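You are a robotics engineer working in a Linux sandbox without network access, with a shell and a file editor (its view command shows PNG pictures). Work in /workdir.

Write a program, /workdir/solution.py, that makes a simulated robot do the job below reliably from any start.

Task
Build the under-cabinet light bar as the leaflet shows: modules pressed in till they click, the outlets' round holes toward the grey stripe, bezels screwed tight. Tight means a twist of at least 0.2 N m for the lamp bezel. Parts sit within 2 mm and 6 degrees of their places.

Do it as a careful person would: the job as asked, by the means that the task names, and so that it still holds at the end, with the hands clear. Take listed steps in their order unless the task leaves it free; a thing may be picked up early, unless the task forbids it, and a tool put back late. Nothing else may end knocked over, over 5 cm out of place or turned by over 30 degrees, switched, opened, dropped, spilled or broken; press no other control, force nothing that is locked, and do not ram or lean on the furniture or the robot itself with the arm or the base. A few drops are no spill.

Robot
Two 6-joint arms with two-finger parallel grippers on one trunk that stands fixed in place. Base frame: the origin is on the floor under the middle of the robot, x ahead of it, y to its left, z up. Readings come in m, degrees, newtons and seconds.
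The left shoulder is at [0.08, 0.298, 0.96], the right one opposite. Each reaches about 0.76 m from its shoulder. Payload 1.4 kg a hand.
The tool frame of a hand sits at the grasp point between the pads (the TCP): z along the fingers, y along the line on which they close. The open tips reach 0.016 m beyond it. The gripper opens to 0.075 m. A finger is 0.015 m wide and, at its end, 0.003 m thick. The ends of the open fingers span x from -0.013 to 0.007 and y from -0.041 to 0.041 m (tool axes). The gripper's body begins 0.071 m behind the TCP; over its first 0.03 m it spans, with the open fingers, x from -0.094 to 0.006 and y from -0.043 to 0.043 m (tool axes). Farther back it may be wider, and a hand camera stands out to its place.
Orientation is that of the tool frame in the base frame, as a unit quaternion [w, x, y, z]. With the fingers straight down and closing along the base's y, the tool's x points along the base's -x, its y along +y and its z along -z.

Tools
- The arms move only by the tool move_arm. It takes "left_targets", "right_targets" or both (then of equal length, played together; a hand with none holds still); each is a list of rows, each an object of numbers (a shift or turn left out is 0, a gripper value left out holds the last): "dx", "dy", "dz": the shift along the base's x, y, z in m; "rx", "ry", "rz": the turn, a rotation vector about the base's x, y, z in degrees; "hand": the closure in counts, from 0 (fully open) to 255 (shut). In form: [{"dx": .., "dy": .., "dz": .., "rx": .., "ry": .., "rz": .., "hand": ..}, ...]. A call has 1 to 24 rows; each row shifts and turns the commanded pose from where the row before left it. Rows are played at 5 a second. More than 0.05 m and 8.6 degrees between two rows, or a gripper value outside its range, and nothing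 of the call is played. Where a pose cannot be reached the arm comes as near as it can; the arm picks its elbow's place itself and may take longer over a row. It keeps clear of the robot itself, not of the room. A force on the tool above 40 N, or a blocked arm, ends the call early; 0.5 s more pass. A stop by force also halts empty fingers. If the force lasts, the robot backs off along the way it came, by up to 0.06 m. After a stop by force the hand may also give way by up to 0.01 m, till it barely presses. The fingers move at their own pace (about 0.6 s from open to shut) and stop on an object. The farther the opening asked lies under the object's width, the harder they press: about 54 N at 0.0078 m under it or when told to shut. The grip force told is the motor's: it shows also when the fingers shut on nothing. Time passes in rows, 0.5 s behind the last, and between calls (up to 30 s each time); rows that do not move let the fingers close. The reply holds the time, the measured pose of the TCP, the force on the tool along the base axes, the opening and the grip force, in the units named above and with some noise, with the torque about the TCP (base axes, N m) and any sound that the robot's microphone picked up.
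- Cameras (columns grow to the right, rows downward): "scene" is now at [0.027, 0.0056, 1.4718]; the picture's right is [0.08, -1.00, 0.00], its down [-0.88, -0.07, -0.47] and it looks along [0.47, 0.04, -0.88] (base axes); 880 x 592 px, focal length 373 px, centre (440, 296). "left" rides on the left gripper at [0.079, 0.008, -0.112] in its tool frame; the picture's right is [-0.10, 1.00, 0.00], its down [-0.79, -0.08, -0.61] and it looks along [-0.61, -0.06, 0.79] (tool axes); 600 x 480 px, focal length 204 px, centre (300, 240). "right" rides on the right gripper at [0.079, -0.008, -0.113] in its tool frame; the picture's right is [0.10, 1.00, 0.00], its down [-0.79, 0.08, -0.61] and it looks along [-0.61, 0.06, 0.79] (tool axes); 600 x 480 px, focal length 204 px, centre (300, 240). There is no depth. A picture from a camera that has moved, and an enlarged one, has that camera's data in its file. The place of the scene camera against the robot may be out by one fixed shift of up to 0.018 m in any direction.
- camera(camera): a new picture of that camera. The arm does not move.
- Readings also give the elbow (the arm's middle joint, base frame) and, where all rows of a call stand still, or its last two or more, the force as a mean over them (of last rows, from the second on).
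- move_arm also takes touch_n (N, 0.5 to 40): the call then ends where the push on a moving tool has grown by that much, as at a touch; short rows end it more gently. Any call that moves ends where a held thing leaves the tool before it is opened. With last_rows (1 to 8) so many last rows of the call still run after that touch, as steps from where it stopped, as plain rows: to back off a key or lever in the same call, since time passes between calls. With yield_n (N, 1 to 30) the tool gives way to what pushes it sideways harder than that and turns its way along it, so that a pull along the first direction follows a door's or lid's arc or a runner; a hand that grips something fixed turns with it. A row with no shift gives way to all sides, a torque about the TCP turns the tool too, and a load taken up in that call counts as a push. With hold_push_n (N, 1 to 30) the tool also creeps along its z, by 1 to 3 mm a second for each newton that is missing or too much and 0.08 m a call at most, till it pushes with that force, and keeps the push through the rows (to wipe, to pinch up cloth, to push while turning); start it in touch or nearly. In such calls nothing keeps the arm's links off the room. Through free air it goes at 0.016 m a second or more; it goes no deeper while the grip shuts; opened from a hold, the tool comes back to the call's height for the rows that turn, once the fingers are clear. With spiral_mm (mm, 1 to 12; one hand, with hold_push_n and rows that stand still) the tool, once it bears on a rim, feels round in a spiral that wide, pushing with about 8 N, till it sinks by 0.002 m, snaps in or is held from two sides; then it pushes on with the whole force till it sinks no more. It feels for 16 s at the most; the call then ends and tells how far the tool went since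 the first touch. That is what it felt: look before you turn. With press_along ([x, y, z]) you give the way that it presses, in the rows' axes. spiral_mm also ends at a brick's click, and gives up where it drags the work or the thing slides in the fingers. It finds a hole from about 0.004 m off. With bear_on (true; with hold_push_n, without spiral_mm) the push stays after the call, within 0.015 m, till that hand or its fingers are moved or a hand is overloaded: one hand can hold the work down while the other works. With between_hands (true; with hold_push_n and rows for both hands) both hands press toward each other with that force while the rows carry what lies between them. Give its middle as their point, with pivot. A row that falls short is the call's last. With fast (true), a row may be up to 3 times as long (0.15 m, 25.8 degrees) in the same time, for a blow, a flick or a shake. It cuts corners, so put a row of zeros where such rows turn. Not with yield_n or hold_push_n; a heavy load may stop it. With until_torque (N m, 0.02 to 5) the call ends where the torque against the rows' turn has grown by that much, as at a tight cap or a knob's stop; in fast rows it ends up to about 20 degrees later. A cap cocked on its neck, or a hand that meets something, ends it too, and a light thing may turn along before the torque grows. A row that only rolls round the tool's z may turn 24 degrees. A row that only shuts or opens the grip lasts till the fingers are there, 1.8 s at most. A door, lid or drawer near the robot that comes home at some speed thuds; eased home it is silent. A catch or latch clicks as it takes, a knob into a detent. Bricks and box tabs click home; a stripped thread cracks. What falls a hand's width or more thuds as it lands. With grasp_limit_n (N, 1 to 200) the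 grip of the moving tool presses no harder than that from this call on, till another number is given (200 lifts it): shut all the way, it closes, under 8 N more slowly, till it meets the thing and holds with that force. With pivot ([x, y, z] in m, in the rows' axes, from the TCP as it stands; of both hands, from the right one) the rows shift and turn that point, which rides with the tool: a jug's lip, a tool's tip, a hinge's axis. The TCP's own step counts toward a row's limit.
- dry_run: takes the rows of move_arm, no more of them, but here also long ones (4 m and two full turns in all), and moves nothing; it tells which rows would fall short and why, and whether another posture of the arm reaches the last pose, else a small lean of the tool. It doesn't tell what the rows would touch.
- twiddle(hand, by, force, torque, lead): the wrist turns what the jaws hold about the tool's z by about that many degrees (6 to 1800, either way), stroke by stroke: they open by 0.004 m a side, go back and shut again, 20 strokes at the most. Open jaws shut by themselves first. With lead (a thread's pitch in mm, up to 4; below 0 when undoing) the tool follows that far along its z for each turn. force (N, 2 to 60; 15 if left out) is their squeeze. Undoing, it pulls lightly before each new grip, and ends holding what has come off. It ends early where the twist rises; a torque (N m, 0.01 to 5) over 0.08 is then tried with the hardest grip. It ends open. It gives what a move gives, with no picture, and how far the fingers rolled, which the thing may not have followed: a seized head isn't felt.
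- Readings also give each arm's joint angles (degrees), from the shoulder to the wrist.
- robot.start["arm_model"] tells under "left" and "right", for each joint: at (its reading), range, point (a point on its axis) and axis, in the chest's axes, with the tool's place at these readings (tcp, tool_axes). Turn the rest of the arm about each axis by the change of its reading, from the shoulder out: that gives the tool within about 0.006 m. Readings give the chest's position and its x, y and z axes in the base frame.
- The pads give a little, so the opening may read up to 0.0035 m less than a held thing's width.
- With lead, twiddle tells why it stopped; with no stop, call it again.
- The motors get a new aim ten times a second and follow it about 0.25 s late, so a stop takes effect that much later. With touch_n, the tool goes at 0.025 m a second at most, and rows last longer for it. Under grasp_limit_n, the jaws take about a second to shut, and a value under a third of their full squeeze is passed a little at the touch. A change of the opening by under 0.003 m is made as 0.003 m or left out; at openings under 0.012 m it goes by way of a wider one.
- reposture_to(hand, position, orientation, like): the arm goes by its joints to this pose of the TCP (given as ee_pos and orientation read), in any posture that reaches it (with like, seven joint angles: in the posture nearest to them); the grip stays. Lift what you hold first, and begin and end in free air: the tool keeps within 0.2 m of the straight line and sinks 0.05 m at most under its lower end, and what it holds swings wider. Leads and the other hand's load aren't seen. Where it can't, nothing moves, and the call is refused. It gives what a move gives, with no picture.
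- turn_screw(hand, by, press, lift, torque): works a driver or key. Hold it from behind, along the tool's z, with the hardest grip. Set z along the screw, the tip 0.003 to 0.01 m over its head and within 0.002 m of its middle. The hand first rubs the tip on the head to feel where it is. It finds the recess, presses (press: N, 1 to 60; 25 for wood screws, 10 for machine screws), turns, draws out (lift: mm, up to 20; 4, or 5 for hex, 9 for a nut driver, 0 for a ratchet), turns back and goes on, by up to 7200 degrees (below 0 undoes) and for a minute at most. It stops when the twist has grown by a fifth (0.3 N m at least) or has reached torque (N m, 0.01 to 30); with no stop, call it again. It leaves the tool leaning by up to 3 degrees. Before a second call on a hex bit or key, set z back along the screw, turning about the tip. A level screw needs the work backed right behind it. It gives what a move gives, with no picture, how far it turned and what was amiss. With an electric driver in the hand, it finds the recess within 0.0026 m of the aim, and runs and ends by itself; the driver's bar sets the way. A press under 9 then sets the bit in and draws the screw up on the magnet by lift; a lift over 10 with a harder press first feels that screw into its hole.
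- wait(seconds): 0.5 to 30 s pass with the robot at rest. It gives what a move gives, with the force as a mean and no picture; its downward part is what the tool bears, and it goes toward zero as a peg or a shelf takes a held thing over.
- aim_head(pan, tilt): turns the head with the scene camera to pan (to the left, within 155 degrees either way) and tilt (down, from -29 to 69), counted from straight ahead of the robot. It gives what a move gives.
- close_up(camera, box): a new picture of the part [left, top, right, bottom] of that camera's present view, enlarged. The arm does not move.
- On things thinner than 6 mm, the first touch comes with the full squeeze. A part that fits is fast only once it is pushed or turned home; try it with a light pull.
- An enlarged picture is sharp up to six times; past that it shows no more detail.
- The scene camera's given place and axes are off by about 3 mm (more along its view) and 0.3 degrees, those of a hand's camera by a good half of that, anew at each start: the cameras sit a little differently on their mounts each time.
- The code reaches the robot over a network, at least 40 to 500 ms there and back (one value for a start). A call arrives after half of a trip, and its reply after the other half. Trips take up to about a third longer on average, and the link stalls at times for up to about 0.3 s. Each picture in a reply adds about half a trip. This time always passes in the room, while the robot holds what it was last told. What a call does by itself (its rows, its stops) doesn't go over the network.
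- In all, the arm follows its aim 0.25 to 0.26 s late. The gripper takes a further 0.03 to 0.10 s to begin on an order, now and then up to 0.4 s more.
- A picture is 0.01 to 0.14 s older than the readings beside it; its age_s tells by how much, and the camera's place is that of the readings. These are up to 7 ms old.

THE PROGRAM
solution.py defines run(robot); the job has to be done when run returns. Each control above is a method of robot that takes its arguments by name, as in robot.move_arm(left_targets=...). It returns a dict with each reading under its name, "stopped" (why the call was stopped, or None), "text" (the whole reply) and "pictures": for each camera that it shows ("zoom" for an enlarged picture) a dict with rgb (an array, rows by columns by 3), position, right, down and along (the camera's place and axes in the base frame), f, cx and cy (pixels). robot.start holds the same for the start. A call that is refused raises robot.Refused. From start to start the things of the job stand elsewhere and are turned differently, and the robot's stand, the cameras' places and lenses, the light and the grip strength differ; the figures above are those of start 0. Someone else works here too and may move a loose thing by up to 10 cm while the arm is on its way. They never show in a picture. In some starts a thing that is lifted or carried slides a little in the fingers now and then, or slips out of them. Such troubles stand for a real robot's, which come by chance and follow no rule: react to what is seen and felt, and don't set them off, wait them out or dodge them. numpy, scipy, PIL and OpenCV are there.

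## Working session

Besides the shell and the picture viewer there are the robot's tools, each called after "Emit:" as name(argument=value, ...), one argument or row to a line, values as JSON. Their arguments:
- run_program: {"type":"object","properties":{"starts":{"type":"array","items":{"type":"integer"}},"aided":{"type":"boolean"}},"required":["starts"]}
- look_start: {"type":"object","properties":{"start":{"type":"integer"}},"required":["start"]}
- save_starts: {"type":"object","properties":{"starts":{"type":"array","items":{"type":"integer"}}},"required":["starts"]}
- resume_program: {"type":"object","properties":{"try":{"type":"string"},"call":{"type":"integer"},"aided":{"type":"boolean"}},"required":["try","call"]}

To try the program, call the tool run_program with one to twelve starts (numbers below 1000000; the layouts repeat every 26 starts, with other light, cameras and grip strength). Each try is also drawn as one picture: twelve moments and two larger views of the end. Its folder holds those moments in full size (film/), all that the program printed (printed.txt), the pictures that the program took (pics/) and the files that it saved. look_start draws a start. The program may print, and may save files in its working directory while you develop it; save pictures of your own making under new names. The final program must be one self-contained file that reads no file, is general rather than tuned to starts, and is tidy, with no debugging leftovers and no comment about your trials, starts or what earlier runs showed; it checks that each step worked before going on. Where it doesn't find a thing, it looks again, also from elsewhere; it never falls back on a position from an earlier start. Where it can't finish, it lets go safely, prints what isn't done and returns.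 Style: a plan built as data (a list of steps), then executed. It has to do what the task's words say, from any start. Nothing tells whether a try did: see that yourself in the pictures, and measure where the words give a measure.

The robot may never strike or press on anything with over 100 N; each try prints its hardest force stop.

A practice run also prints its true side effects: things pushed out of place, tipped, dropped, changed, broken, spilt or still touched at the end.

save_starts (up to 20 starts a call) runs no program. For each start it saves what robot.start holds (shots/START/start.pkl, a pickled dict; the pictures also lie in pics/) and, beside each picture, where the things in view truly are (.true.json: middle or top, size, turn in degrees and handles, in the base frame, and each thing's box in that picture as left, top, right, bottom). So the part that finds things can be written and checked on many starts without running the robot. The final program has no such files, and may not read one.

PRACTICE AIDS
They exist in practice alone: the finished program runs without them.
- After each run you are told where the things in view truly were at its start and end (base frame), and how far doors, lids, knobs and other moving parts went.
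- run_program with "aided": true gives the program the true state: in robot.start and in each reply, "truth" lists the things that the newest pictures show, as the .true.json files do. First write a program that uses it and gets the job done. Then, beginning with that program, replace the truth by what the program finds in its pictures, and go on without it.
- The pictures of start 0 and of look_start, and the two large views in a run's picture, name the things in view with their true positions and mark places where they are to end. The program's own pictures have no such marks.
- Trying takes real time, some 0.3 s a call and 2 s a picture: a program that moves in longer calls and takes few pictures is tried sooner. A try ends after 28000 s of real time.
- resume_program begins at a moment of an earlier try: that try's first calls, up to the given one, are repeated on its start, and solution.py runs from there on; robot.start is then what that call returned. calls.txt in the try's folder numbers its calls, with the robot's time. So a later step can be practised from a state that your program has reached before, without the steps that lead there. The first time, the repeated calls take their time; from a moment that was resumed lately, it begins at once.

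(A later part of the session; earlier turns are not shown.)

```bash
cd /workdir; cat src/f_survey.py src/g_planner.py
```

```text
# ---------------------------------------------------------------- the table seen from the head

AREA_X, AREA_Y = (0.16, 0.86), (-0.60, 0.60)
MAP_SCALE = 1400
OUTLINES = [("lens", 10.05, 180, ("lamp", "reflector", "lens")), ("bezel", 39, 180, ("bezel",)),
            ("outlet", 32.05, 7.5, ("outlet",)), ("cover", 29.9, 5, ("cover",))]
LEAST_MATCH = {"lamp": 0.55, "reflector": 0.38, "lens": 0.65, "bezel": 0.47, "outlet": 0.42, "cover": 0.45}
HALF_TURN = upright(0, 0, 0, 180)


class Part:
    """A loose part. An outlet's or a cover's yaw may be out by a half turn while it is not sure."""

    def __init__(self, kind, pose, facing=1.0):
        self.kind, self.pose, self.belief, self.set_downs = kind, pose, 0.0, 0
        self.weigh(facing)

    @property
    def sure(self):
        return self.belief > 0.3

    @property
    def standing(self):
        return self.pose[2, 3] < TABLE_Z + 1.5 * MM and lean_of(self.pose) < 2

    def weigh(self, facing):
        """Adds what a picture tells of the way it faces. Tells whether the pose stays."""
        belief = self.belief + facing
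        self.pose, self.belief = self.pose if belief >= 0 else self.pose @ HALF_TURN, min(abs(belief), 1.5)
        return belief >= 0


def overhead(pictures, camera_pose):
    """The head's pictures joined into one that looks straight down from the same eye."""
    eye, axes = camera_pose[:3, 3], np.array([[0.0, -1, 0], [-1, 0, 0], [0, 0, -1]])
    f, centre = MAP_SCALE * (eye[2] - TABLE_Z), MAP_SCALE * np.array([AREA_Y[1] - eye[1], AREA_X[1] - eye[0]])
    size = tuple(int(MAP_SCALE * np.ptp(span)) for span in (AREA_Y, AREA_X))
    rgb = np.zeros((size[1], size[0], 3), np.uint8)

    def lens(focal, middle):
        return np.array([[focal, 0, middle[0] - 0.5], [0, focal, middle[1] - 0.5], [0, 0, 1]])

    for picture in pictures:
        warp = lens(picture.f, picture.centre) @ camera_pose[:3, :3].T @ axes @ np.linalg.inv(lens(f, centre))
        cv2.warpPerspective(picture.rgb, warp, size, rgb, cv2.INTER_LINEAR | cv2.WARP_INVERSE_MAP,
                            cv2.BORDER_TRANSPARENT)
    return Picture("map", {"rgb": rgb, "f": f, "cx": centre[0], "cy": centre[1], "position": eye,
                           "right": axes[:, 0], "down": axes[:, 1], "along": axes[:, 2]})


def search_outline(view, samples, height, yaws, count):
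    """The best upright poses anywhere on the table for level edges at one height."""
    field = cv2.resize(cv2.GaussianBlur(view.field(), (0, 0), 1.0), None, fx=0.5, fy=0.5,
                       interpolation=cv2.INTER_AREA)
    eye = view.read[:3, 3]
    scale = view.f / (eye[2] - height) / 2
    scores = []
    for yaw in yaws:
        points, tangents = ((samples[:, k:k + 3] @ turn(2, yaw).T)[:, 1::-1] * -1 for k in (0, 3))
        pixels = np.rint(points * scale).astype(int)
        half = abs(pixels).max(0)
        template = np.zeros((2 * half[1] + 1, 2 * half[0] + 1, 4), np.float32)
        code = edge_code(np.c_[tangents[:, 1], -tangents[:, 0]], samples[:, 9]) / len(samples)
        np.add.at(template, tuple((pixels + half).T[::-1]), code)
        padded = cv2.copyMakeBorder(field, half[1], half[1], half[0], half[0], cv2.BORDER_CONSTANT)
        scores.append(cv2.matchTemplate(padded, template, cv2.TM_CCORR))
    scores = np.array(scores)
    best = scores.max(0)
    found = []
    for row, column in peaks(best, count, 15):
        y, x = eye[1::-1] - (np.array([column, row]) + 0.5 - view.centre / 2) / scale
        found.append((best[row, column], x, y, yaws[scores[:, row, column].argmax()]))
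    return found


def find_bar(view, built):
    """Score, place and yaw of the housing."""
    level = built.samples[(abs(built.samples[:, 2]) < 7 * MM) & (built.samples[:, 9] != 0)]
    yaw = search_outline(view, level, BAR_Z, np.arange(-36, 37, 3), 1)[0][3]
    return search_outline(view, level, BAR_Z, yaw + np.arange(-2, 2.1), 1)[0]


def match_shape(view, shape, x, y, yaws, span, blockers):
    """Score and pose of the best fit of a whole upright shape near a place."""
    back = inverse(view.read)
    steps = np.arange(-span, span + 0.1) * MM
    shifts = np.array([(a, b, 0) for a in steps for b in steps])
    best = (0.0, None)
    for yaw in yaws:
        pose = upright(x, y, TABLE_Z, yaw)
        edges = visible_edges(view, shape, back @ pose, blockers)
        if len(edges) > 40:
            scores = shift_scores(view, edges, shifts @ back[:3, :3].T)
            if scores.max() > best[0]:
                best = (float(scores.max()), shifted(pose, shifts[scores.argmax()]))
    return best


def colours(picture, pose, points):
    """Colours at points (mm) of a thing whose pose is given in the camera's axes."""
    return picture.sample(picture.project(apply(pose, np.array(points, float) * MM))[None])[0]


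def ring(radius, z):
    return [(radius * math.cos(a), radius * math.sin(a), z) for a in np.arange(12) * np.pi / 6]


def patch(x, y, z, count=5):
    return list(itertools.product(*(np.linspace(np.min(v), np.max(v), count if np.ptp(v) else 1) for v in (x, y, z))))


def tint(rgb, table):
    """Brightness, warmth and greenness of colours against the table's."""
    red, green, blue = np.moveaxis(np.log(np.asarray(rgb, np.float32) + 4) - np.log(table + 4), -1, 0)
    return (red + green + blue) / 3, red - blue, green - (red + blue) / 2


def colour_fits(kind, shade):
    """Whether a thing's colours, given by shade for points on it, suit this kind."""
    def grey(points, darkest):
        light, warmth, green = np.median(shade(points), 1)
        return light > darkest and warmth < -0.2 and abs(green) < 0.12

    if kind == "bezel":
        return np.median(shade(ring(8, 39))[0]) < np.median(shade(ring(21, 39))[0]) - 0.6
    if kind == "cover":
        return grey(patch((-35, 35), (-3, 3), 30), -0.8)
    if kind == "outlet":
        return grey(patch((-17, 17), (-12, 12), 32, 2) + patch(0, (-14, 14), 32, 2), -1.2)
    z = 18 if kind == "lamp" else 12
    light, _, green = shade(patch((-9, 9), (-9, 9), z, 9))
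    yellow = np.percentile(green, 92) - np.percentile(green, 10) > 0.1 and np.median(light) > 0
    even = np.ptp(np.percentile(np.r_[light, shade(ring(14, 11))[0]], (8, 92))) < 0.25 and np.median(light) > 0.1
    if kind == "lamp":
        return yellow and grey(ring(15, 15.6), -0.2)
    if kind == "lens":
        return even and not yellow and grey(ring(14, 11), 0.1)
    return not even and not yellow and np.median(shade(ring(17.8, 10.9))[1]) < -0.1


def module_kind(shade, eye):
    """Which module it is; eye is the camera's place in the module's axes."""
    if np.median(shade(patch((-9, 9), (-6, 6), 35))[2]) < -0.12:
        return "switch"
    if abs(eye[0]) > abs(eye[1]):
        side = patch(math.copysign(21, eye[0]), (-12, 12), 26.5)
    else:
        side = patch((-15, 15), math.copysign(17.5, eye[1]), 26.5)
    light = np.median(shade(side)[0]) + np.median(shade(patch((-17, 17), (-12, 12), 32, 2))[0])
    return "outlet" if light > 0.48 else "usb"


def facing(kind, picture, pose):
    """Above 0 if an outlet's hole or a cover's slot is where its shape has it, below 0 if opposite."""
    if kind == "outlet":
        ahead, behind = (np.sort(colours(picture, pose, patch((6.5 * s, 10 * s), (-1.5, 1.5), 32)).mean(1))[12]
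                         for s in (1, -1))
        return float((behind - ahead) / (max(ahead, behind) + 5))
    if kind == "cover":
        eye = unit(inverse(pose)[:3, 3] - (0, 0, 15 * MM))
        left, middle, right = (np.log(colours(picture, pose, patch(x, math.copysign(7.75, eye[1]), (3, 19))) + 6)
                               for x in ((-30, -17), (-8, 8), (17, 30)))
        contrast = np.percentile(abs(middle - (left + right) / 2).max(1), 65)
        slot = np.clip((contrast - 0.13) * 10, -1, 1) * np.clip(abs(eye[1]) * 6 - 0.8, 0, 1)
        return float(-np.sign(eye[1]) * slot * (1 if slot > 0 else np.clip(abs(unit(eye[:2])[1]) * 4 - 2.2, 0, 1)))
    return 1.0


def table_colour(view, bar):
    return np.median(colours(view, inverse(view.read) @ bar, patch((-300, -60), (-BAR_END, BAR_END), -33, 20)), 0)


def find_parts(view, bar):
    """Every upright part on the table, the clearest first."""
    back, table = inverse(view.read), table_colour(view, bar)
    blockers = [(BAR, back @ bar, 1 * MM)]
    found = []
    for outline, height, step, kinds in OUTLINES:
        samples = SHAPES[outline].samples
        top = samples[(abs(samples[:, 2] - height * MM) < 0.2 * MM) & (samples[:, 5] == 0)]
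        places = search_outline(view, top, TABLE_Z + height * MM, np.arange(0, 180, step), 30)
        for (score, x, y, yaw), kind in itertools.product(places, kinds):
            if score < 0.3 or (abs(apply(inverse(bar), (x, y, 0))[:2]) < (45 * MM, (BAR_END + 16) * MM)).all():
                continue
            yaws = [0] if kind in ROUND else yaw + step * np.array([-0.35, 0, 0.35])
            score, pose = match_shape(view, SHAPES[kind], x, y, yaws, 5 if kind == "lamp" else 3, blockers)

            def shade(points):
                return np.array(tint(colours(view, back @ pose, points), table))

            if score > LEAST_MATCH[kind] and colour_fits(kind, shade):
                name = module_kind(shade, inverse(back @ pose)[:3, 3]) if kind == "outlet" else kind
                if name == "usb" and abs(facing("outlet", view, back @ pose)) > 0.5:
                    name = "outlet"
                found.append((score, Part(name, pose, facing(name, view, back @ pose))))
    parts = []
    for _, part in sorted(found, key=lambda entry: -entry[0]):
        if all(norm(part.pose[:2, 3] - other.pose[:2, 3]) > 33 * MM for other in parts):
            parts.append(part)
    return parts


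def find_clutter(view, bar, parts):
    """Heights of the coloured things that lie on the table, over the overhead picture's pixels."""
    coloured = abs(tint(cv2.GaussianBlur(view.image, (0, 0), 2), table_colour(view, bar))[2]) > 0.1
    coloured[:, ndimage.binary_dilation(coloured.mean(0) > 0.5, iterations=8)] = False
    coloured = cv2.morphologyEx(coloured.astype(np.uint8), cv2.MORPH_OPEN, np.ones((5, 5), np.uint8))
    for part in parts:
        corners = view.project(apply(inverse(view.read) @ part.pose, np.vstack(SHAPES[part.kind].hulls)))
        outline = cv2.convexHull(corners.astype(np.int32))
        cv2.fillConvexPoly(coloured, outline, 0)
        cv2.polylines(coloured, [outline], True, 0, 24)
    return coloured * np.float32(0.016)


def find_leaflet(view, bar):
    """The pose of the leaflet's foot: the nearest long straight edge behind the housing."""
    level = LEAFLET.samples[:, 2] == 0
    lines = [line for line in search_outline(view, LEAFLET.samples[level], TABLE_Z, np.arange(-6, 6.1, 0.5), 60)
             if line[1] > bar[0, 3] + 0.1]
    _, x, y, yaw = min((line for line in lines if line[0] > 0.75 * lines[0][0]), key=lambda line: line[1],
                       default=(0, AREA_X[1], 0, 0))
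    foot, sides = upright(x, y, TABLE_Z, yaw), LEAFLET.samples[~level]
    seen = inverse(view.read) @ foot
    edges = np.c_[apply(seen, sides[:, :3]), sides[:, 3:6] @ seen[:3, :3].T, sides[:, [9, 11]]]
    steps = np.arange(-200, 200)[:, None] * MM
    return shifted(foot, steps[shift_scores(view, edges, steps * seen[:3, 1]).argmax()] * foot[:3, 1])
# ---------------------------------------------------------------- choosing grasps

GRID = 2 * MM
GRID_CORNER, GRID_SIZE = np.array([-0.1, -0.8]), (520, 800)
PLATFORM_X, PLATFORM_Z = 0.17, 0.905
TIP = np.array([7, 0, 15.5]) * MM
PINCH_HEIGHT = {"lamp": 9, "reflector": 3.5, "lens": 5, "bezel": 22, "outlet": 24, "usb": 24, "switch": 24,
                "cover": 20}
OPENING = {"lamp": 54, "reflector": 54, "lens": 54, "bezel": 72, "outlet": 56, "usb": 56, "switch": 56, "cover": 36}
SYMMETRY = {"lamp": 36, "reflector": 36, "lens": 36, "bezel": 36, "outlet": 1, "usb": 2, "switch": 2, "cover": 1}
TILTS = np.arange(-12, 61, 3.0)
LEAN = 7.0
NOWHERE, DETOUR = 1000.0, 7.0

Entry = collections.namedtuple("Entry", "height reach back inside")
ENTRIES = {"cover": Entry(24, -20, 3.5, 16), "lamp": Entry(5.8, 19, 3.5, 5.0), "reflector": Entry(4.1, -9, 2.5, 2.4),
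           "lens": Entry(3.5, 16, 2.5, 2.2), "bezel": Entry(36, 0, 0, 8.5),
           **dict.fromkeys(MODULES, Entry(21.2, 22, 5, 4.0))}
Step = collections.namedtuple("Step", "name kind seat place secure")
Grasp = collections.namedtuple("Grasp", "cost side opening heading tilt bank")


def finger_points(gap):
    half = gap / MM / 2
    outline = [(7.2, 15.5, 2.8), (1, 15.5, 2.8), (-6, 15.5, 2.8), (7.4, 8, 4.3), (-11, 8, 4.3), (7.5, -2, 6),
               (-19, -2, 6), (7.6, -12, 8), (-26, -12, 8), (8, -26, 14), (-36, -26, 14), (8, -42, 21), (-48, -42, 21),
               (8.5, -60, 29), (-60, -60, 29)]
    return np.array([(x, side * (half + y), z) for side in (-1, 1) for x, z, thick in outline
                     for y in (0, thick)]) * MM


def body_points(side):
    """The gripper's body, the camera and its boom in the tool frame."""
    view, up = np.array([-0.61, 0, 0.79]), np.array([0.79, 0, 0.61])
    camera = np.array([79, 8 if side == "left" else -8, -112]) - 12 * view
    cube = [camera + a * view + b * up + (0, c, 0) for a, b, c in itertools.product((-13, 0, 13), repeat=3)]
    boom = np.linspace(camera + 6 * up, (0, 0, -150), 6)
    body = list(itertools.product((-94, -45, 9), (-48, -24, 0, 24, 48), (-71, -101)))
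    return np.vstack([cube, boom, body]) * MM


def reach_cost(side, poses):
    q, spare = solve(side, poses[:, :3, :3], poses[:, :3, 3])
    slack = np.minimum(q - JOINT_LOW, JOINT_HIGH - q)[:, [0, 1, 3, 4, 5]].min(1)
    return (NOWHERE * ((spare < 7 * MM) | (slack < 7)) + np.interp(spare / MM, (7, 10, 16, 26), (7, 2.5, 0.8, 0))
            + np.clip(1 - slack / 25, 0, 1) * 2 + (q[:, 5] / 100) ** 2)


class Room:
    """The height of everything on the table, to keep the hands off it."""

    def __init__(self, clutter, things):
        x, y = GRID_CORNER[:, None, None] + GRID * np.indices(GRID_SIZE)
        pixels = np.dstack([AREA_Y[1] - y, AREA_X[1] - x]).astype(np.float32) * MAP_SCALE
        self.top = cv2.remap(clutter, pixels, None, cv2.INTER_NEAREST, borderMode=cv2.BORDER_REPLICATE)
        self.top += np.float32(TABLE_Z)
        self.top[x < PLATFORM_X] = PLATFORM_Z
        hulls = [apply(pose, hull) for shape, pose in things for hull in shape.hulls]
        for hull in sorted(hulls, key=lambda corners: corners[:, 2].max()):
            outline = cv2.convexHull(np.rint(16 * (hull[:, 1::-1] - GRID_CORNER[::-1]) / GRID).astype(np.int32))
            cv2.fillConvexPoly(self.top, outline, float(hull[:, 2].max()), shift=4)
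        self._widened = {}

    def height(self, points, margin):
        """The greatest height within the margin (mm) round each point."""
        if margin not in self._widened:
            disc = cv2.getStructuringElement(cv2.MORPH_ELLIPSE, (2 * round(margin * MM / GRID) + 1,) * 2)
            self._widened[margin] = cv2.dilate(self.top, disc)
        cells = np.clip(np.rint((points[..., :2] - GRID_CORNER) / GRID).astype(int), 0, np.array(GRID_SIZE) - 1)
        return self._widened[margin][cells[..., 0], cells[..., 1]]

    def headroom(self, poses, points, margin):
        """For each tool pose, how far the lowest of its points stays above things."""
        world = points @ poses[:, :3, :3].transpose(0, 2, 1) + poses[:, None, :3, 3]
        return (world[..., 2] - self.height(world, margin)).min(1)

    def cost(self, side, poses, gap):
        """How awkward tool poses are: by reach, joint limits and nearness to things."""
        cost = reach_cost(side, poses)
        within = cost < NOWHERE
        poses, fingers, body = poses[within], finger_points(gap), body_points(side)
        tight = self.headroom(poses, body, 6) / MM
        near = NOWHERE * ((tight < 2) | (self.headroom(poses, fingers, 0) < 1 * MM))
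        near += np.clip(1 - tight / 15, 0, 1) * 4 + np.clip(1 - self.headroom(poses, body, 20) / 0.02, 0, 1) * 1.5
        for margin, price in ((2, 3), (4, 1), (8, 0.5)):
            near += price * (self.headroom(poses, fingers, margin) < 0)
        cost[within] += near
        return cost

    def open_spots(self, bar, count):
        """Places before the housing with the most bare table round them."""
        room = ndimage.distance_transform_edt(self.top < TABLE_Z + 1 * MM) * GRID
        x, y = GRID_CORNER[:, None, None] + GRID * np.indices(GRID_SIZE)
        worth = np.minimum(room, 0.075) - 0.08 * np.hypot(x - 0.39, y)
        worth[(x < 0.29) | (x > bar[0, 3]) | (abs(y - bar[1, 3]) > 0.26) | (room < 0.036)] = -1
        spots = []
        while len(spots) < count and worth.max() > -1:
            best = np.unravel_index(worth.argmax(), worth.shape)
            spots.append((x[best], y[best], room[best]))
            worth[np.hypot(x - x[best], y - y[best]) < 0.035] = -1
        return spots


def tipped(pivot, toward, angle):
    """The motion that tips things about a point so that their side in that direction goes down."""
    rotation = rot(np.cross((0, 0, 1), toward) * angle * DEG)
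    return frame(pivot - rotation @ pivot, rotation)


def width_of(kind, heading):
    """A part's width between fingers whose heading is given in the part's axes."""
    if kind in ROUND:
        return (56 if kind == "bezel" else 38.5) * MM
    if kind == "cover":
        return 15.5 * MM
    return (35 if abs(wrap(heading, 180)) < 45 else 42) * MM


def skew_of(kind, heading):
    """By how much the fingers are turned against a part's faces."""
    return 0 * heading if kind in ROUND else wrap(heading, 180 if kind == "cover" else 90)


def grasp_pose(kind, heading, tilt, bank=0.0):
    """The tool's pose in a part's axes."""
    rotation = attitude(heading, tilt, bank)
    short = 7 * np.clip(1 - tilt / 45, 0.1, 1)
    height = PINCH_HEIGHT[kind] + (0.3 * max(0, tilt - 35) if kind == "bezel" else 0)
    return frame(turn(2, heading) @ (-short * MM, 0, height * MM) - rotation @ TIP, rotation)


@functools.lru_cache(None)
def square_grasps(kind):
    """Headings, tilts and tool poses of the grasps that leave a part as it stands."""
    step = 10 if kind in ROUND else 180 if kind == "cover" else 90
    angles = np.array(list(itertools.product(np.arange(0.0, 360, step), TILTS)))
    return angles, np.array([grasp_pose(kind, *pair) for pair in angles])


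@functools.lru_cache(None)
def skewed_grasps(kind):
    """Grasps that reach farther but twist or tilt the part, with what that costs."""
    steepest = {"cover": 35, "reflector": 10, "lens": 10}.get(kind, 15)
    angles = np.array([(heading, tilt, bank) for heading in np.arange(0, 360, 7.5) for tilt in TILTS[TILTS > 15]
                       for bank in np.linspace(-steepest, steepest, 11) if abs(skew_of(kind, heading)) < 55])
    poses = np.array([grasp_pose(kind, *three) for three in angles])
    fingers = finger_points(OPENING[kind] * MM if kind in ROUND else OPEN)
    fingers = np.vstack([fingers, (fingers[:-2] + fingers[2:])[fingers[:-2, 1] * fingers[2:, 1] > 0] / 2])
    up = np.array([turn(2, heading) @ turn(0, bank)[:, 2] for heading, _, bank in angles])
    points = fingers @ poses[:, :3, :3].transpose(0, 2, 1) + poses[:, None, :3, 3]
    depth = np.max([SHAPES[kind].depth(points + back * MM * up[:, None]).max(1) for back in (0, 8, 16, 24)], 0)
    twist, tilt = (35, 14) if kind == "cover" else (22, 7)
    price = 1 + (skew_of(kind, angles[:, 0]) / twist) ** 2 + (angles[:, 2] / tilt) ** 2
    free = depth < -3 * MM
    return angles[free], poses[free], (price + np.clip(depth / MM + 6, 0, None))[free]


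def mount_costs(room, side, step, bar, poses):
    """How awkward it is to fit a step's part with the tool at these poses in the part's axes."""
    seat = raised(bar @ step.seat, 13 * MM if step.kind == "cover" else 0)
    width = 42 * MM if step.kind in MODULES else width_of(step.kind, 0)
    cost = room.cost(side, seat @ poses, width + (0 if step.kind in MODULES else 6 * MM))
    entry = ENTRIES[step.kind]
    hover = raised(bar @ step.seat, (entry.height + 10) * MM)
    hover = tipped(hover[:3, 3], outward(side, seat), LEAN * np.sign(entry.reach)) @ hover
    cost = np.maximum(cost, reach_cost(side, hover @ poses))
    tilt = np.arccos(-poses[:, 2, 2].clip(-1, 1)) / DEG
    return cost + ((tilt - 12) / 18) ** 2 + NOWHERE * (tilt > 46)


def direct_costs(room, step, bar):
    """For each arm and square grasp, the cost of fitting the part in the best of its equal turns."""
    _, poses = square_grasps(step.kind)
    folds = SYMMETRY[step.kind]
    return {side: np.tile(mount_costs(room, side, step, bar, poses).reshape(folds, -1).min(0), folds)
            for side in SIDES}


def choose_grasp(room, kind, pose, onward):
    """The best grasp of a part; onward gives what fitting it would cost from each square grasp."""
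    angles, poses = square_grasps(kind)
    openings = [(OPENING[kind] * MM, 0), ((OPENING[kind] - 7) * MM, 2.5)]
    found, easiest = [], NOWHERE
    for side, (opening, narrow) in itertools.product(SIDES, openings):
        cost = room.cost(side, pose @ poses, opening) + narrow
        easiest = min(easiest, cost.min())
        cost += np.minimum(onward[side], DETOUR + (angles[:, 1] / 30) ** 2)
        found.append(Grasp(cost.min(), side, opening, *angles[cost.argmin()], 0.0))
    if easiest > 4:
        angles, poses, price = skewed_grasps(kind)
        for side, (opening, narrow) in itertools.product(SIDES, openings if kind in ROUND else [(OPEN, 0)]):
            cost = room.cost(side, pose @ poses, opening) + narrow + price + DETOUR + (angles[:, 1] / 30) ** 2
            found.append(Grasp(cost.min(), side, opening, *angles[cost.argmin()]))
    return min(found)


def choose_spot(room, bar, side, kind, held, onward):
    """Where and how turned to set a held part down, so that it can be taken up and fitted."""
    _, poses = square_grasps(kind)
    usable = {arm: onward[arm] < NOWHERE for arm in SIDES}
    yaws = np.arange(0, 360, 10)
    best = (3 * NOWHERE, None)
    for x, y, free in room.open_spots(bar, 14):
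        places = np.array([upright(x, y, TABLE_Z, yaw) for yaw in yaws])
        cost = room.cost(side, places @ inverse(held), OPENING[kind] * MM) * 1.0
        cost += np.clip((0.065 if kind == "cover" else 0.05) - free, 0, 1) * 150
        corners = np.vstack(SHAPES[kind].hulls)
        cost += 2 * NOWHERE * (room.headroom(places, corners, 6) < -1 * MM)
        again = None
        for k in np.argsort(cost):
            if cost[k] >= best[0]:
                break
            if again is None or kind not in ROUND:
                again = min((room.cost(arm, places[k] @ poses[usable[arm]], OPENING[kind] * MM)
                             + onward[arm][usable[arm]]).min(initial=40) for arm in SIDES)
            if cost[k] + again < best[0]:
                best = (cost[k] + again, places[k])
    return best


def choose_stroke(room, side, place):
    """Headings, clockwise, and the tilt for the longest easy stroke round a bezel."""
    away = inverse(place)[:3, :3] @ outward(side, place)
    headings = math.atan2(away[1], away[0]) / DEG + np.arange(90, -91, -6)
    options = []
    for tilt in np.arange(0, 43, 3):
        costs = room.cost(side, np.array([place @ grasp_pose("bezel", heading, tilt) for heading in headings]), 0.07)
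        for count in range(5, 19):
            worst = np.lib.stride_tricks.sliding_window_view(costs, count).max(1)
            first = worst.argmin()
            options.append((worst[first] + 70 / count + (tilt / 25) ** 2, tilt, first, count))
    _, tilt, first, count = min(options)
    return headings[first:first + count], tilt
```

```bash
cd /workdir; cat src/h_bench.py src/i_handler.py
```

```text
# ---------------------------------------------------------------- keeping track of the table

CALIBRATION_VIEWS = [(0.45, 0.16, 0.88, -10, 15), (0.56, 0.16, 0.88, -20, 38), (0.50, 0.18, 0.87, 40, 15),
                     (0.47, 0.20, 0.87, -85, 20), (0.36, 0.17, 0.87, -30, 25), (0.46, 0.16, 0.86, -20, 0)]
TILES = list(itertools.product([(0.5, 0.84), (0.18, 0.53)], [(0.15, 0.58), (-0.2, 0.2), (-0.58, -0.15)]))
NUDGED = (1.5, 1.5, 0.3)
FOUND = 0.42


class Bench:
    """Knows what lies where, and moves the hands about above it."""

    def __init__(self, robot, kinds):
        self.robot, self.tracker = robot, Tracker()
        self.arms = {side: Arm(robot, self.tracker, side) for side in SIDES}
        self.needed = collections.Counter(kinds)
        self.parts, self.clutter, self.leaflet = [], None, None
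        self.arm = self.arms[SIDES[0]]

    def room(self, without=None):
        loose = [(SHAPES[part.kind], part.pose) for part in self.parts if part is not without]
        return Room(self.clutter, [(self.tracker.built, self.tracker.bar()), (LEAFLET, self.leaflet)] + loose)

    def begin(self):
        """Finds the housing, uses it to learn the arms' and cameras' errors, and then finds the parts."""
        tracker, arms = self.tracker, list(self.arms.values())
        self.robot.aim_head(pan=0, tilt=56)
        move_both(*arms, *(arm.sweep(PARK_JOINTS[arm.side]) for arm in arms))
        picture = self.head_picture()
        tracker.place_bar(*find_bar(overhead([picture], picture.read), BAR)[1:], (30, 30, 5))
        if tracker.fit([picture], "bar", 6) < 0.5:
            raise Trouble("the housing isn't to be seen")
        fitted = collections.Counter()
        for x, y, z, heading, tilt in CALIBRATION_VIEWS:
            poses = [frame((x, y * sign, z), attitude(heading * sign, tilt)) for sign in (1, -1)]
            move_both(*arms, *(arm.sweep(arm.wanted(pose)) for arm, pose in zip(arms, poses)))
            for arm in arms:
                span, rolls = [(40, np.arange(-8, 9, 2)), (25, np.arange(-6, 7, 2)), (20, (0,)), (10, (0,))][
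                    min(3, fitted[arm.side])]
                fitted[arm.side] += tracker.fit([arm.picture()], "bar", span, rolls, least=0.6) >= 0.6
        move_both(*arms, *(arm.sweep(PARK_JOINTS[arm.side]) for arm in arms))
        log("calibrated", dict(fitted), tracker.state[BAR_STATE], tracker.state[SCENE_STATE])  #D
        if min(fitted[side] for side in SIDES) < 3:
            raise Trouble("the hand cameras don't make out the housing")
        self.survey()

    def head_picture(self):
        return Picture("scene", self.robot.camera(camera="scene")["pictures"]["scene"])

    def head_view(self):
        """The table as the head sees it, in detail. The housing's place is brought up to date."""
        tracker, whole = self.tracker, self.head_picture()
        pictures, eye = [whole], tracker.camera(whole)
        for xs, ys in TILES:
            corners = whole.project(apply(inverse(eye), list(itertools.product(xs, ys, (TABLE_Z, BAR_Z)))))
            low, high = (np.clip(corner, 0, whole.size).round() for corner in (corners.min(0), corners.max(0)))
            pictures.append(Picture("scene", enlarge(self.robot, "scene", low, high)))
        view = overhead(pictures, eye)
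        _, x, y, yaw = find_bar(view, tracker.built)
        if norm((x, y) - tracker.bar()[:2, 3]) > 6 * MM or abs(yaw - yaw_of(tracker.bar())) > 2:
            tracker.place_bar(x, y, yaw, (5, 5, 1.5))
        share = tracker.fit([whole], "bar", 6)
        log("head: bar %.2f" % share, tracker.state[BAR_STATE], (x, y, yaw))  #D
        return view

    def survey(self):
        """Looks for all parts that are still to be fitted."""
        for arm in self.arms.values():
            self.park(arm)
        self.tracker.forget()
        view = self.head_view()
        bar = self.tracker.bar()
        found = find_parts(view, bar)
        found = [part for part in self.parts if not part.standing] + found
        self.parts = [part for kind, count in self.needed.items()
                      for part in [other for other in found if other.kind == kind][:count]]
        self.clutter, self.leaflet = find_clutter(view, bar, found), find_leaflet(view, bar)
        log("survey", len(found), *["%s(%d,%d)%s" % (p.kind, *p.pose[:2, 3] * 1000, "" if p.sure else "?") for p in self.parts])  #D
        keep(view.rgb, "survey")  #D

    def travel(self, arm, goal):
        """Goes up as far as is needed to clear things, across, and straight down to the goal."""
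        tracker, room, start = self.tracker, self.room(), arm.pose()
        points = [finger_points(arm.gap), body_points(arm.side)]
        if tracker.holder == arm.side:
            points += [apply(tracker.part(), hull) for hull in tracker.shape.hulls]
        for level in np.arange(min(start[2, 3], goal[2, 3]), 0.97, 0.012):
            ends = [raised(pose, max(0, level - pose[2, 3])) for pose in (start, goal)]
            way = np.linspace(*(joints(arm.side, pose) for pose in ends), 60)
            if room.headroom(np.array([forward(arm.side, q) for q in way]), np.vstack(points), 12).min() > 14 * MM:
                break
        if level > start[2, 3] + 2 * MM:
            arm.go(ends[0], 15 * MM, rest=1)
        across = arm.sweep(arm.wanted(ends[1]), pace=0.6 if tracker.holder == arm.side else 0.9)
        if level > goal[2, 3] + 2 * MM:
            arm.follow(across, rest=2)
            arm.go(goal, 10 * MM)
        else:
            arm.follow(across)

    def park(self, arm):
        if abs(arm.q - PARK_JOINTS[arm.side]).max() > 6:
            self.travel(arm, forward(arm.side, PARK_JOINTS[arm.side]))

    def call_up(self, side):
        """One arm, with the other one out of its way."""
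        self.park(self.arms[SIDES[side == SIDES[0]]])
        self.arm = self.arms[side]
        return self.arm

    def look(self, arm, span, wide=False, rolls=(0,)):
        """Fits the followed part, and in a wide look the housing too.

        Returns the enlarged picture and the shares of the part's and the housing's edges that were found.
        """
        tracker, housing = self.tracker, 0.0
        pictures = [arm.picture()] if wide else []
        corners = np.vstack(tracker.shape.hulls)
        middle = apply(tracker.seen(arm.view(), "part"), corners.mean(0))
        pictures.append(arm.picture(middle, 0.05 if wide else np.ptp(corners, axis=0).max() / 2 + (10 + span) * MM))
        if wide:
            housing = tracker.fit(pictures, "bar", 8, least=0.72)
        if 0.05 < housing < 0.72:
            tracker.loosen(BAR_STATE, (4, 4, 1))
            housing = tracker.fit(pictures, "bar", 22, (-4, -2, 0, 2, 4), least=0.6)
        share = tracker.fit(pictures[-1:], "part", span, rolls, least=FOUND)
        shown(tracker, pictures, share, housing, wide)  #D
        return pictures[-1], share, housing

    def viewpoints(self, place, axis=None):
        """Arms and poses that show a place from several sides; an axis is one to look along."""
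        room, options = self.room(), []
        for side, back in itertools.product(SIDES, (0.0, 0.05, 0.1)):
            away = outward(side, place)
            angles = list(itertools.product(math.atan2(away[1], away[0]) / DEG + np.arange(-75, 76, 15), (5, 20, 35)))
            poses = np.array([frame(place[:3, 3] - back * away + (0, 0, 0.09), attitude(*pair)) for pair in angles])
            rays = unit(place[:3, 3] - (poses @ self.tracker.mounts[side])[:, :3, 3])
            costs = room.cost(side, poses, OPEN) + 20 * back - (0 if axis is None else 8 * abs(rays @ axis))
            options += [(cost, side, pose, ray) for cost, pose, ray in zip(costs, poses, rays) if cost < 20]
        options.sort(key=lambda option: option[0])
        while options:
            _, side, pose, ray = options[0]
            yield side, pose
            options = [option for option in options if option[3] @ ray < 0.9]
# ---------------------------------------------------------------- taking up and setting down

GRIP = {"cover": 40, "reflector": 25, "lens": 25, "bezel": 25}
FULL_GRIP = 200


def height_of(kind):
    return max(hull[:, 2].max() for hull in SHAPES[kind].hulls)


def squeezed(kind, held):
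    """Where a part ends up in the tool frame once the pads have squared and centred it."""
    closing = held[1, :3] * (1, 1, 0)
    if kind not in ROUND:
        closing[0 if kind == "cover" else abs(closing[:2]).argmin()] = 0
    swing = np.cross(held[:3, :3] @ unit(closing), (0, 1, 0))
    rotation = rot(unit(swing) * math.asin(min(1.0, norm(swing)))) @ held[:3, :3]
    pinch = np.array([0, 0, PINCH_HEIGHT[kind] + 4]) * MM
    return frame(apply(held, pinch) * (1, 0, 1) - rotation @ pinch, rotation)


class Handler(Bench):
    """Takes parts up and sets them down."""

    def __init__(self, robot, kinds):
        super().__init__(robot, kinds)
        self.held, self.held_gap = None, 0.0

    def sight(self, arm, part):
        """Finds a loose part exactly. Tells whether it lies as was thought."""
        rolls = (0,) if part.kind in ROUND else (-6, -3, 0, 3, 6)
        picture, share, _ = self.look(arm, 14, wide=True, rolls=rolls)
        if share < FOUND:
            self.parts.remove(part)
            raise Trouble(f"the {part.kind} isn't where it was")
        pose = self.tracker.part()
        sense = facing(part.kind, picture, self.tracker.seen(picture, "part"))
        log("  sighted", part.kind, rel(inverse(part.pose) @ pose), "facing %.2f" % sense)  #D
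        moved, part.pose = norm(pose[:3, 3] - part.pose[:3, 3]), pose
        return part.weigh(sense) and part.sure and moved < 10 * MM

    def watch(self, part):
        unrest = (0.1, 0, 0) if part.standing else (3, 4, 4)
        self.tracker.follow(SHAPES[part.kind], part.pose, (6, 6, *unrest, 0 if part.kind in ROUND else 5))

    def inspect(self, part):
        """Looks at a part from close by till it is clear which way it faces."""
        axis = part.pose[:3, 1] if part.kind == "cover" else None
        for side, pose in itertools.islice(self.viewpoints(part.pose, axis), 4):
            arm = self.call_up(side)
            arm.spread(OPEN)
            self.travel(arm, pose)
            self.watch(part)
            self.sight(arm, part)
            if part.sure:
                return
        raise Trouble(f"it isn't clear which way the {part.kind} faces")

    def take(self, part, grasp):
        """Takes up a part. Returns the arm, or nothing if the part turned out to lie otherwise."""
        arm, tracker, kind = self.call_up(grasp.side), self.tracker, part.kind
        hold = grasp_pose(kind, grasp.heading, grasp.tilt, grasp.bank)
        away = turn(2, grasp.heading) @ turn(0, grasp.bank)[:, 2]
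        top = height_of(kind) - PINCH_HEIGHT[kind] * MM
        square = not (grasp.bank or skew_of(kind, grasp.heading))

        def tool(up):
            return tracker.part() @ shifted(hold, up * away)

        self.watch(part)
        arm.spread(grasp.opening)
        self.travel(arm, tool(top + 22 * MM))
        if not self.sight(arm, part):
            return None
        self.settle(arm, tool(top + 6 * MM), (4, 2.5, 5))
        arm.go(tool(0), 5 * MM)
        if self.look(arm, 3)[1] < FOUND:
            raise Trouble(f"the {kind} isn't between the fingers")
        self.settle(arm, tool(0), (3, 3.5, 1.5))
        if not square:
            arm.shut(6)
        arm.shut(GRIP.get(kind, FULL_GRIP))
        log("  shut", "%.1f" % (arm.gap * 1000))  #D
        if not -4.5 * MM < arm.gap - width_of(kind, grasp.heading) < 2 * MM:
            raise Trouble(f"the fingers didn't get hold of the {kind}")
        spread = (1.5, 1.5, 1.5, 1.5, 1.5, 1.5) if square else (6, 4, 4, 4, 8, 4)
        tracker.follow(SHAPES[kind], squeezed(kind, inverse(arm.pose()) @ tracker.part()), spread, arm.side)
        self.parts.remove(part)
        self.held, self.held_gap = part, arm.gap
        arm.rise(25 * MM)
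        self.check_hold(arm, 4 if square else 12)
        return arm

    def settle(self, arm, pose, within):
        """Goes to a pose till the tool is so near (mm): along the heading, the closing line and upward."""
        axes = np.array([np.cross(pose[:3, 1], (0, 0, 1)), pose[:3, 1], (0, 0, 1)])
        for _ in range(3):
            log("  settle", axes @ (arm.pose() - pose)[:3, 3] * 1000)  #D
            if (abs(axes @ (arm.pose() - pose)[:3, 3]) < np.array(within) * MM).all():
                return
            arm.go(pose, 6 * MM)

    def find_held(self, arm, span=4):
        """Finds how the part lies in the fingers now, and tells whether that worked."""
        if self.look(arm, span)[1] >= 0.55:
            return True
        self.tracker.loosen(PART_STATE, (5, 5, 5, 6, 6, 6))
        return self.look(arm, 14, rolls=(-10, 0, 10))[1] >= FOUND

    def check_hold(self, arm, span=4):
        if arm.gap < self.held_gap - 5 * MM or not self.find_held(arm, span):
            raise Trouble(f"the {self.held.kind} isn't in the fingers as it should be")

    def tool_for(self, pose):
        """The tool's pose that gives the held part this one."""
        return pose @ inverse(self.tracker.part())

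    def release(self, arm, by=9 * MM):
        """Lets go; the tracker goes on following the part."""
        tracker = self.tracker
        arm.relax()
        pose = arm.pose() @ tracker.part()
        arm.spread(min(OPEN, arm.gap + by))
        tracker.follow(tracker.shape, pose, (1.5, 1.5, 1.5, 2, 2, 2))
        self.held = None

    def set_down(self, arm, place):
        part, tracker = self.held, self.tracker
        self.travel(arm, self.tool_for(raised(place, 16 * MM)))
        tracker.loosen(PART_STATE, np.ones(6))
        self.find_held(arm)
        arm.go(self.tool_for(raised(place, 3 * MM)), 4 * MM, rest=1)
        arm.bear([(self.tool_for(place), force * DOWN) for force in (1, 2, 3)], tracker.part()[:3, 3], rest=2)
        self.release(arm, OPENING[part.kind] * MM - arm.gap)
        part.pose = upright(*tracker.part()[:2, 3], TABLE_Z, yaw_of(tracker.part()))
        log("  set down", rel(inverse(place) @ tracker.part()))  #D
        self.parts.append(part)
        arm.rise(height_of(part.kind) - (PINCH_HEIGHT[part.kind] - 15) * MM)

    def put_by(self, arm, step):
        """Sets the held part down where it can be taken up well for its step."""
        room, bar = self.room(), self.tracker.bar()
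        cost, place = choose_spot(room, bar, arm.side, step.kind, self.tracker.part(), direct_costs(room, step, bar))
        if cost >= NOWHERE:
            raise Trouble(f"there is no room to set the {step.kind} down")
        self.set_down(arm, place)

    def choose(self, step):
        """The part that suits a step best, and the grasp for it."""
        bar, options = self.tracker.bar(), []
        for part in self.parts:
            if part.kind == step.kind:
                room = self.room(without=part)
                grasp = choose_grasp(room, part.kind, part.pose, direct_costs(room, step, bar))
                options.append((grasp.cost - 6 * part.pose[1, 3], part, grasp))
        if not options:
            raise Trouble(f"no {step.kind} was found")
        _, part, grasp = min(options, key=lambda option: option[0])
        log("choose", part.kind, rel(part.pose)[[0, 1, 5]], grasp.side, np.array([grasp.cost, grasp.opening * 1000, *grasp[3:]]))  #D
        if grasp.cost >= NOWHERE:
            raise Trouble(f"the {step.kind} is out of reach")
        return part, grasp

    def fetch(self, step):
        """Gets a part into a hand such that it can be fitted. Returns the arm and the seat, turned to suit."""
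        for _ in range(8):
            part, grasp = self.choose(step)
            if not part.sure:
                self.inspect(part)
                continue
            arm = self.take(part, grasp)
            if arm is None:
                continue
            folds = SYMMETRY[step.kind]
            turns = np.array([upright(0, 0, 0, 360 * k / folds) for k in range(folds)])
            poses = turns @ inverse(self.tracker.part())
            costs = mount_costs(self.room(), arm.side, step, self.tracker.bar(), poses)
            log("  mount cost %.1f" % costs.min(), "held", rel(inverse(grasp_pose(step.kind, grasp.heading - skew_of(step.kind, grasp.heading), grasp.tilt)) @ inverse(self.tracker.part())))  #D
            allowed = DETOUR + (grasp.tilt / 30) ** 2 + 1 + 3 * part.set_downs
            if costs.min() < allowed and not (grasp.bank or skew_of(step.kind, grasp.heading)):
                return arm, step.seat @ turns[costs.argmin()]
            self.put_by(arm, step)
            part.set_downs += 1
        raise Trouble(f"no good hold on the {step.kind} was found")
```

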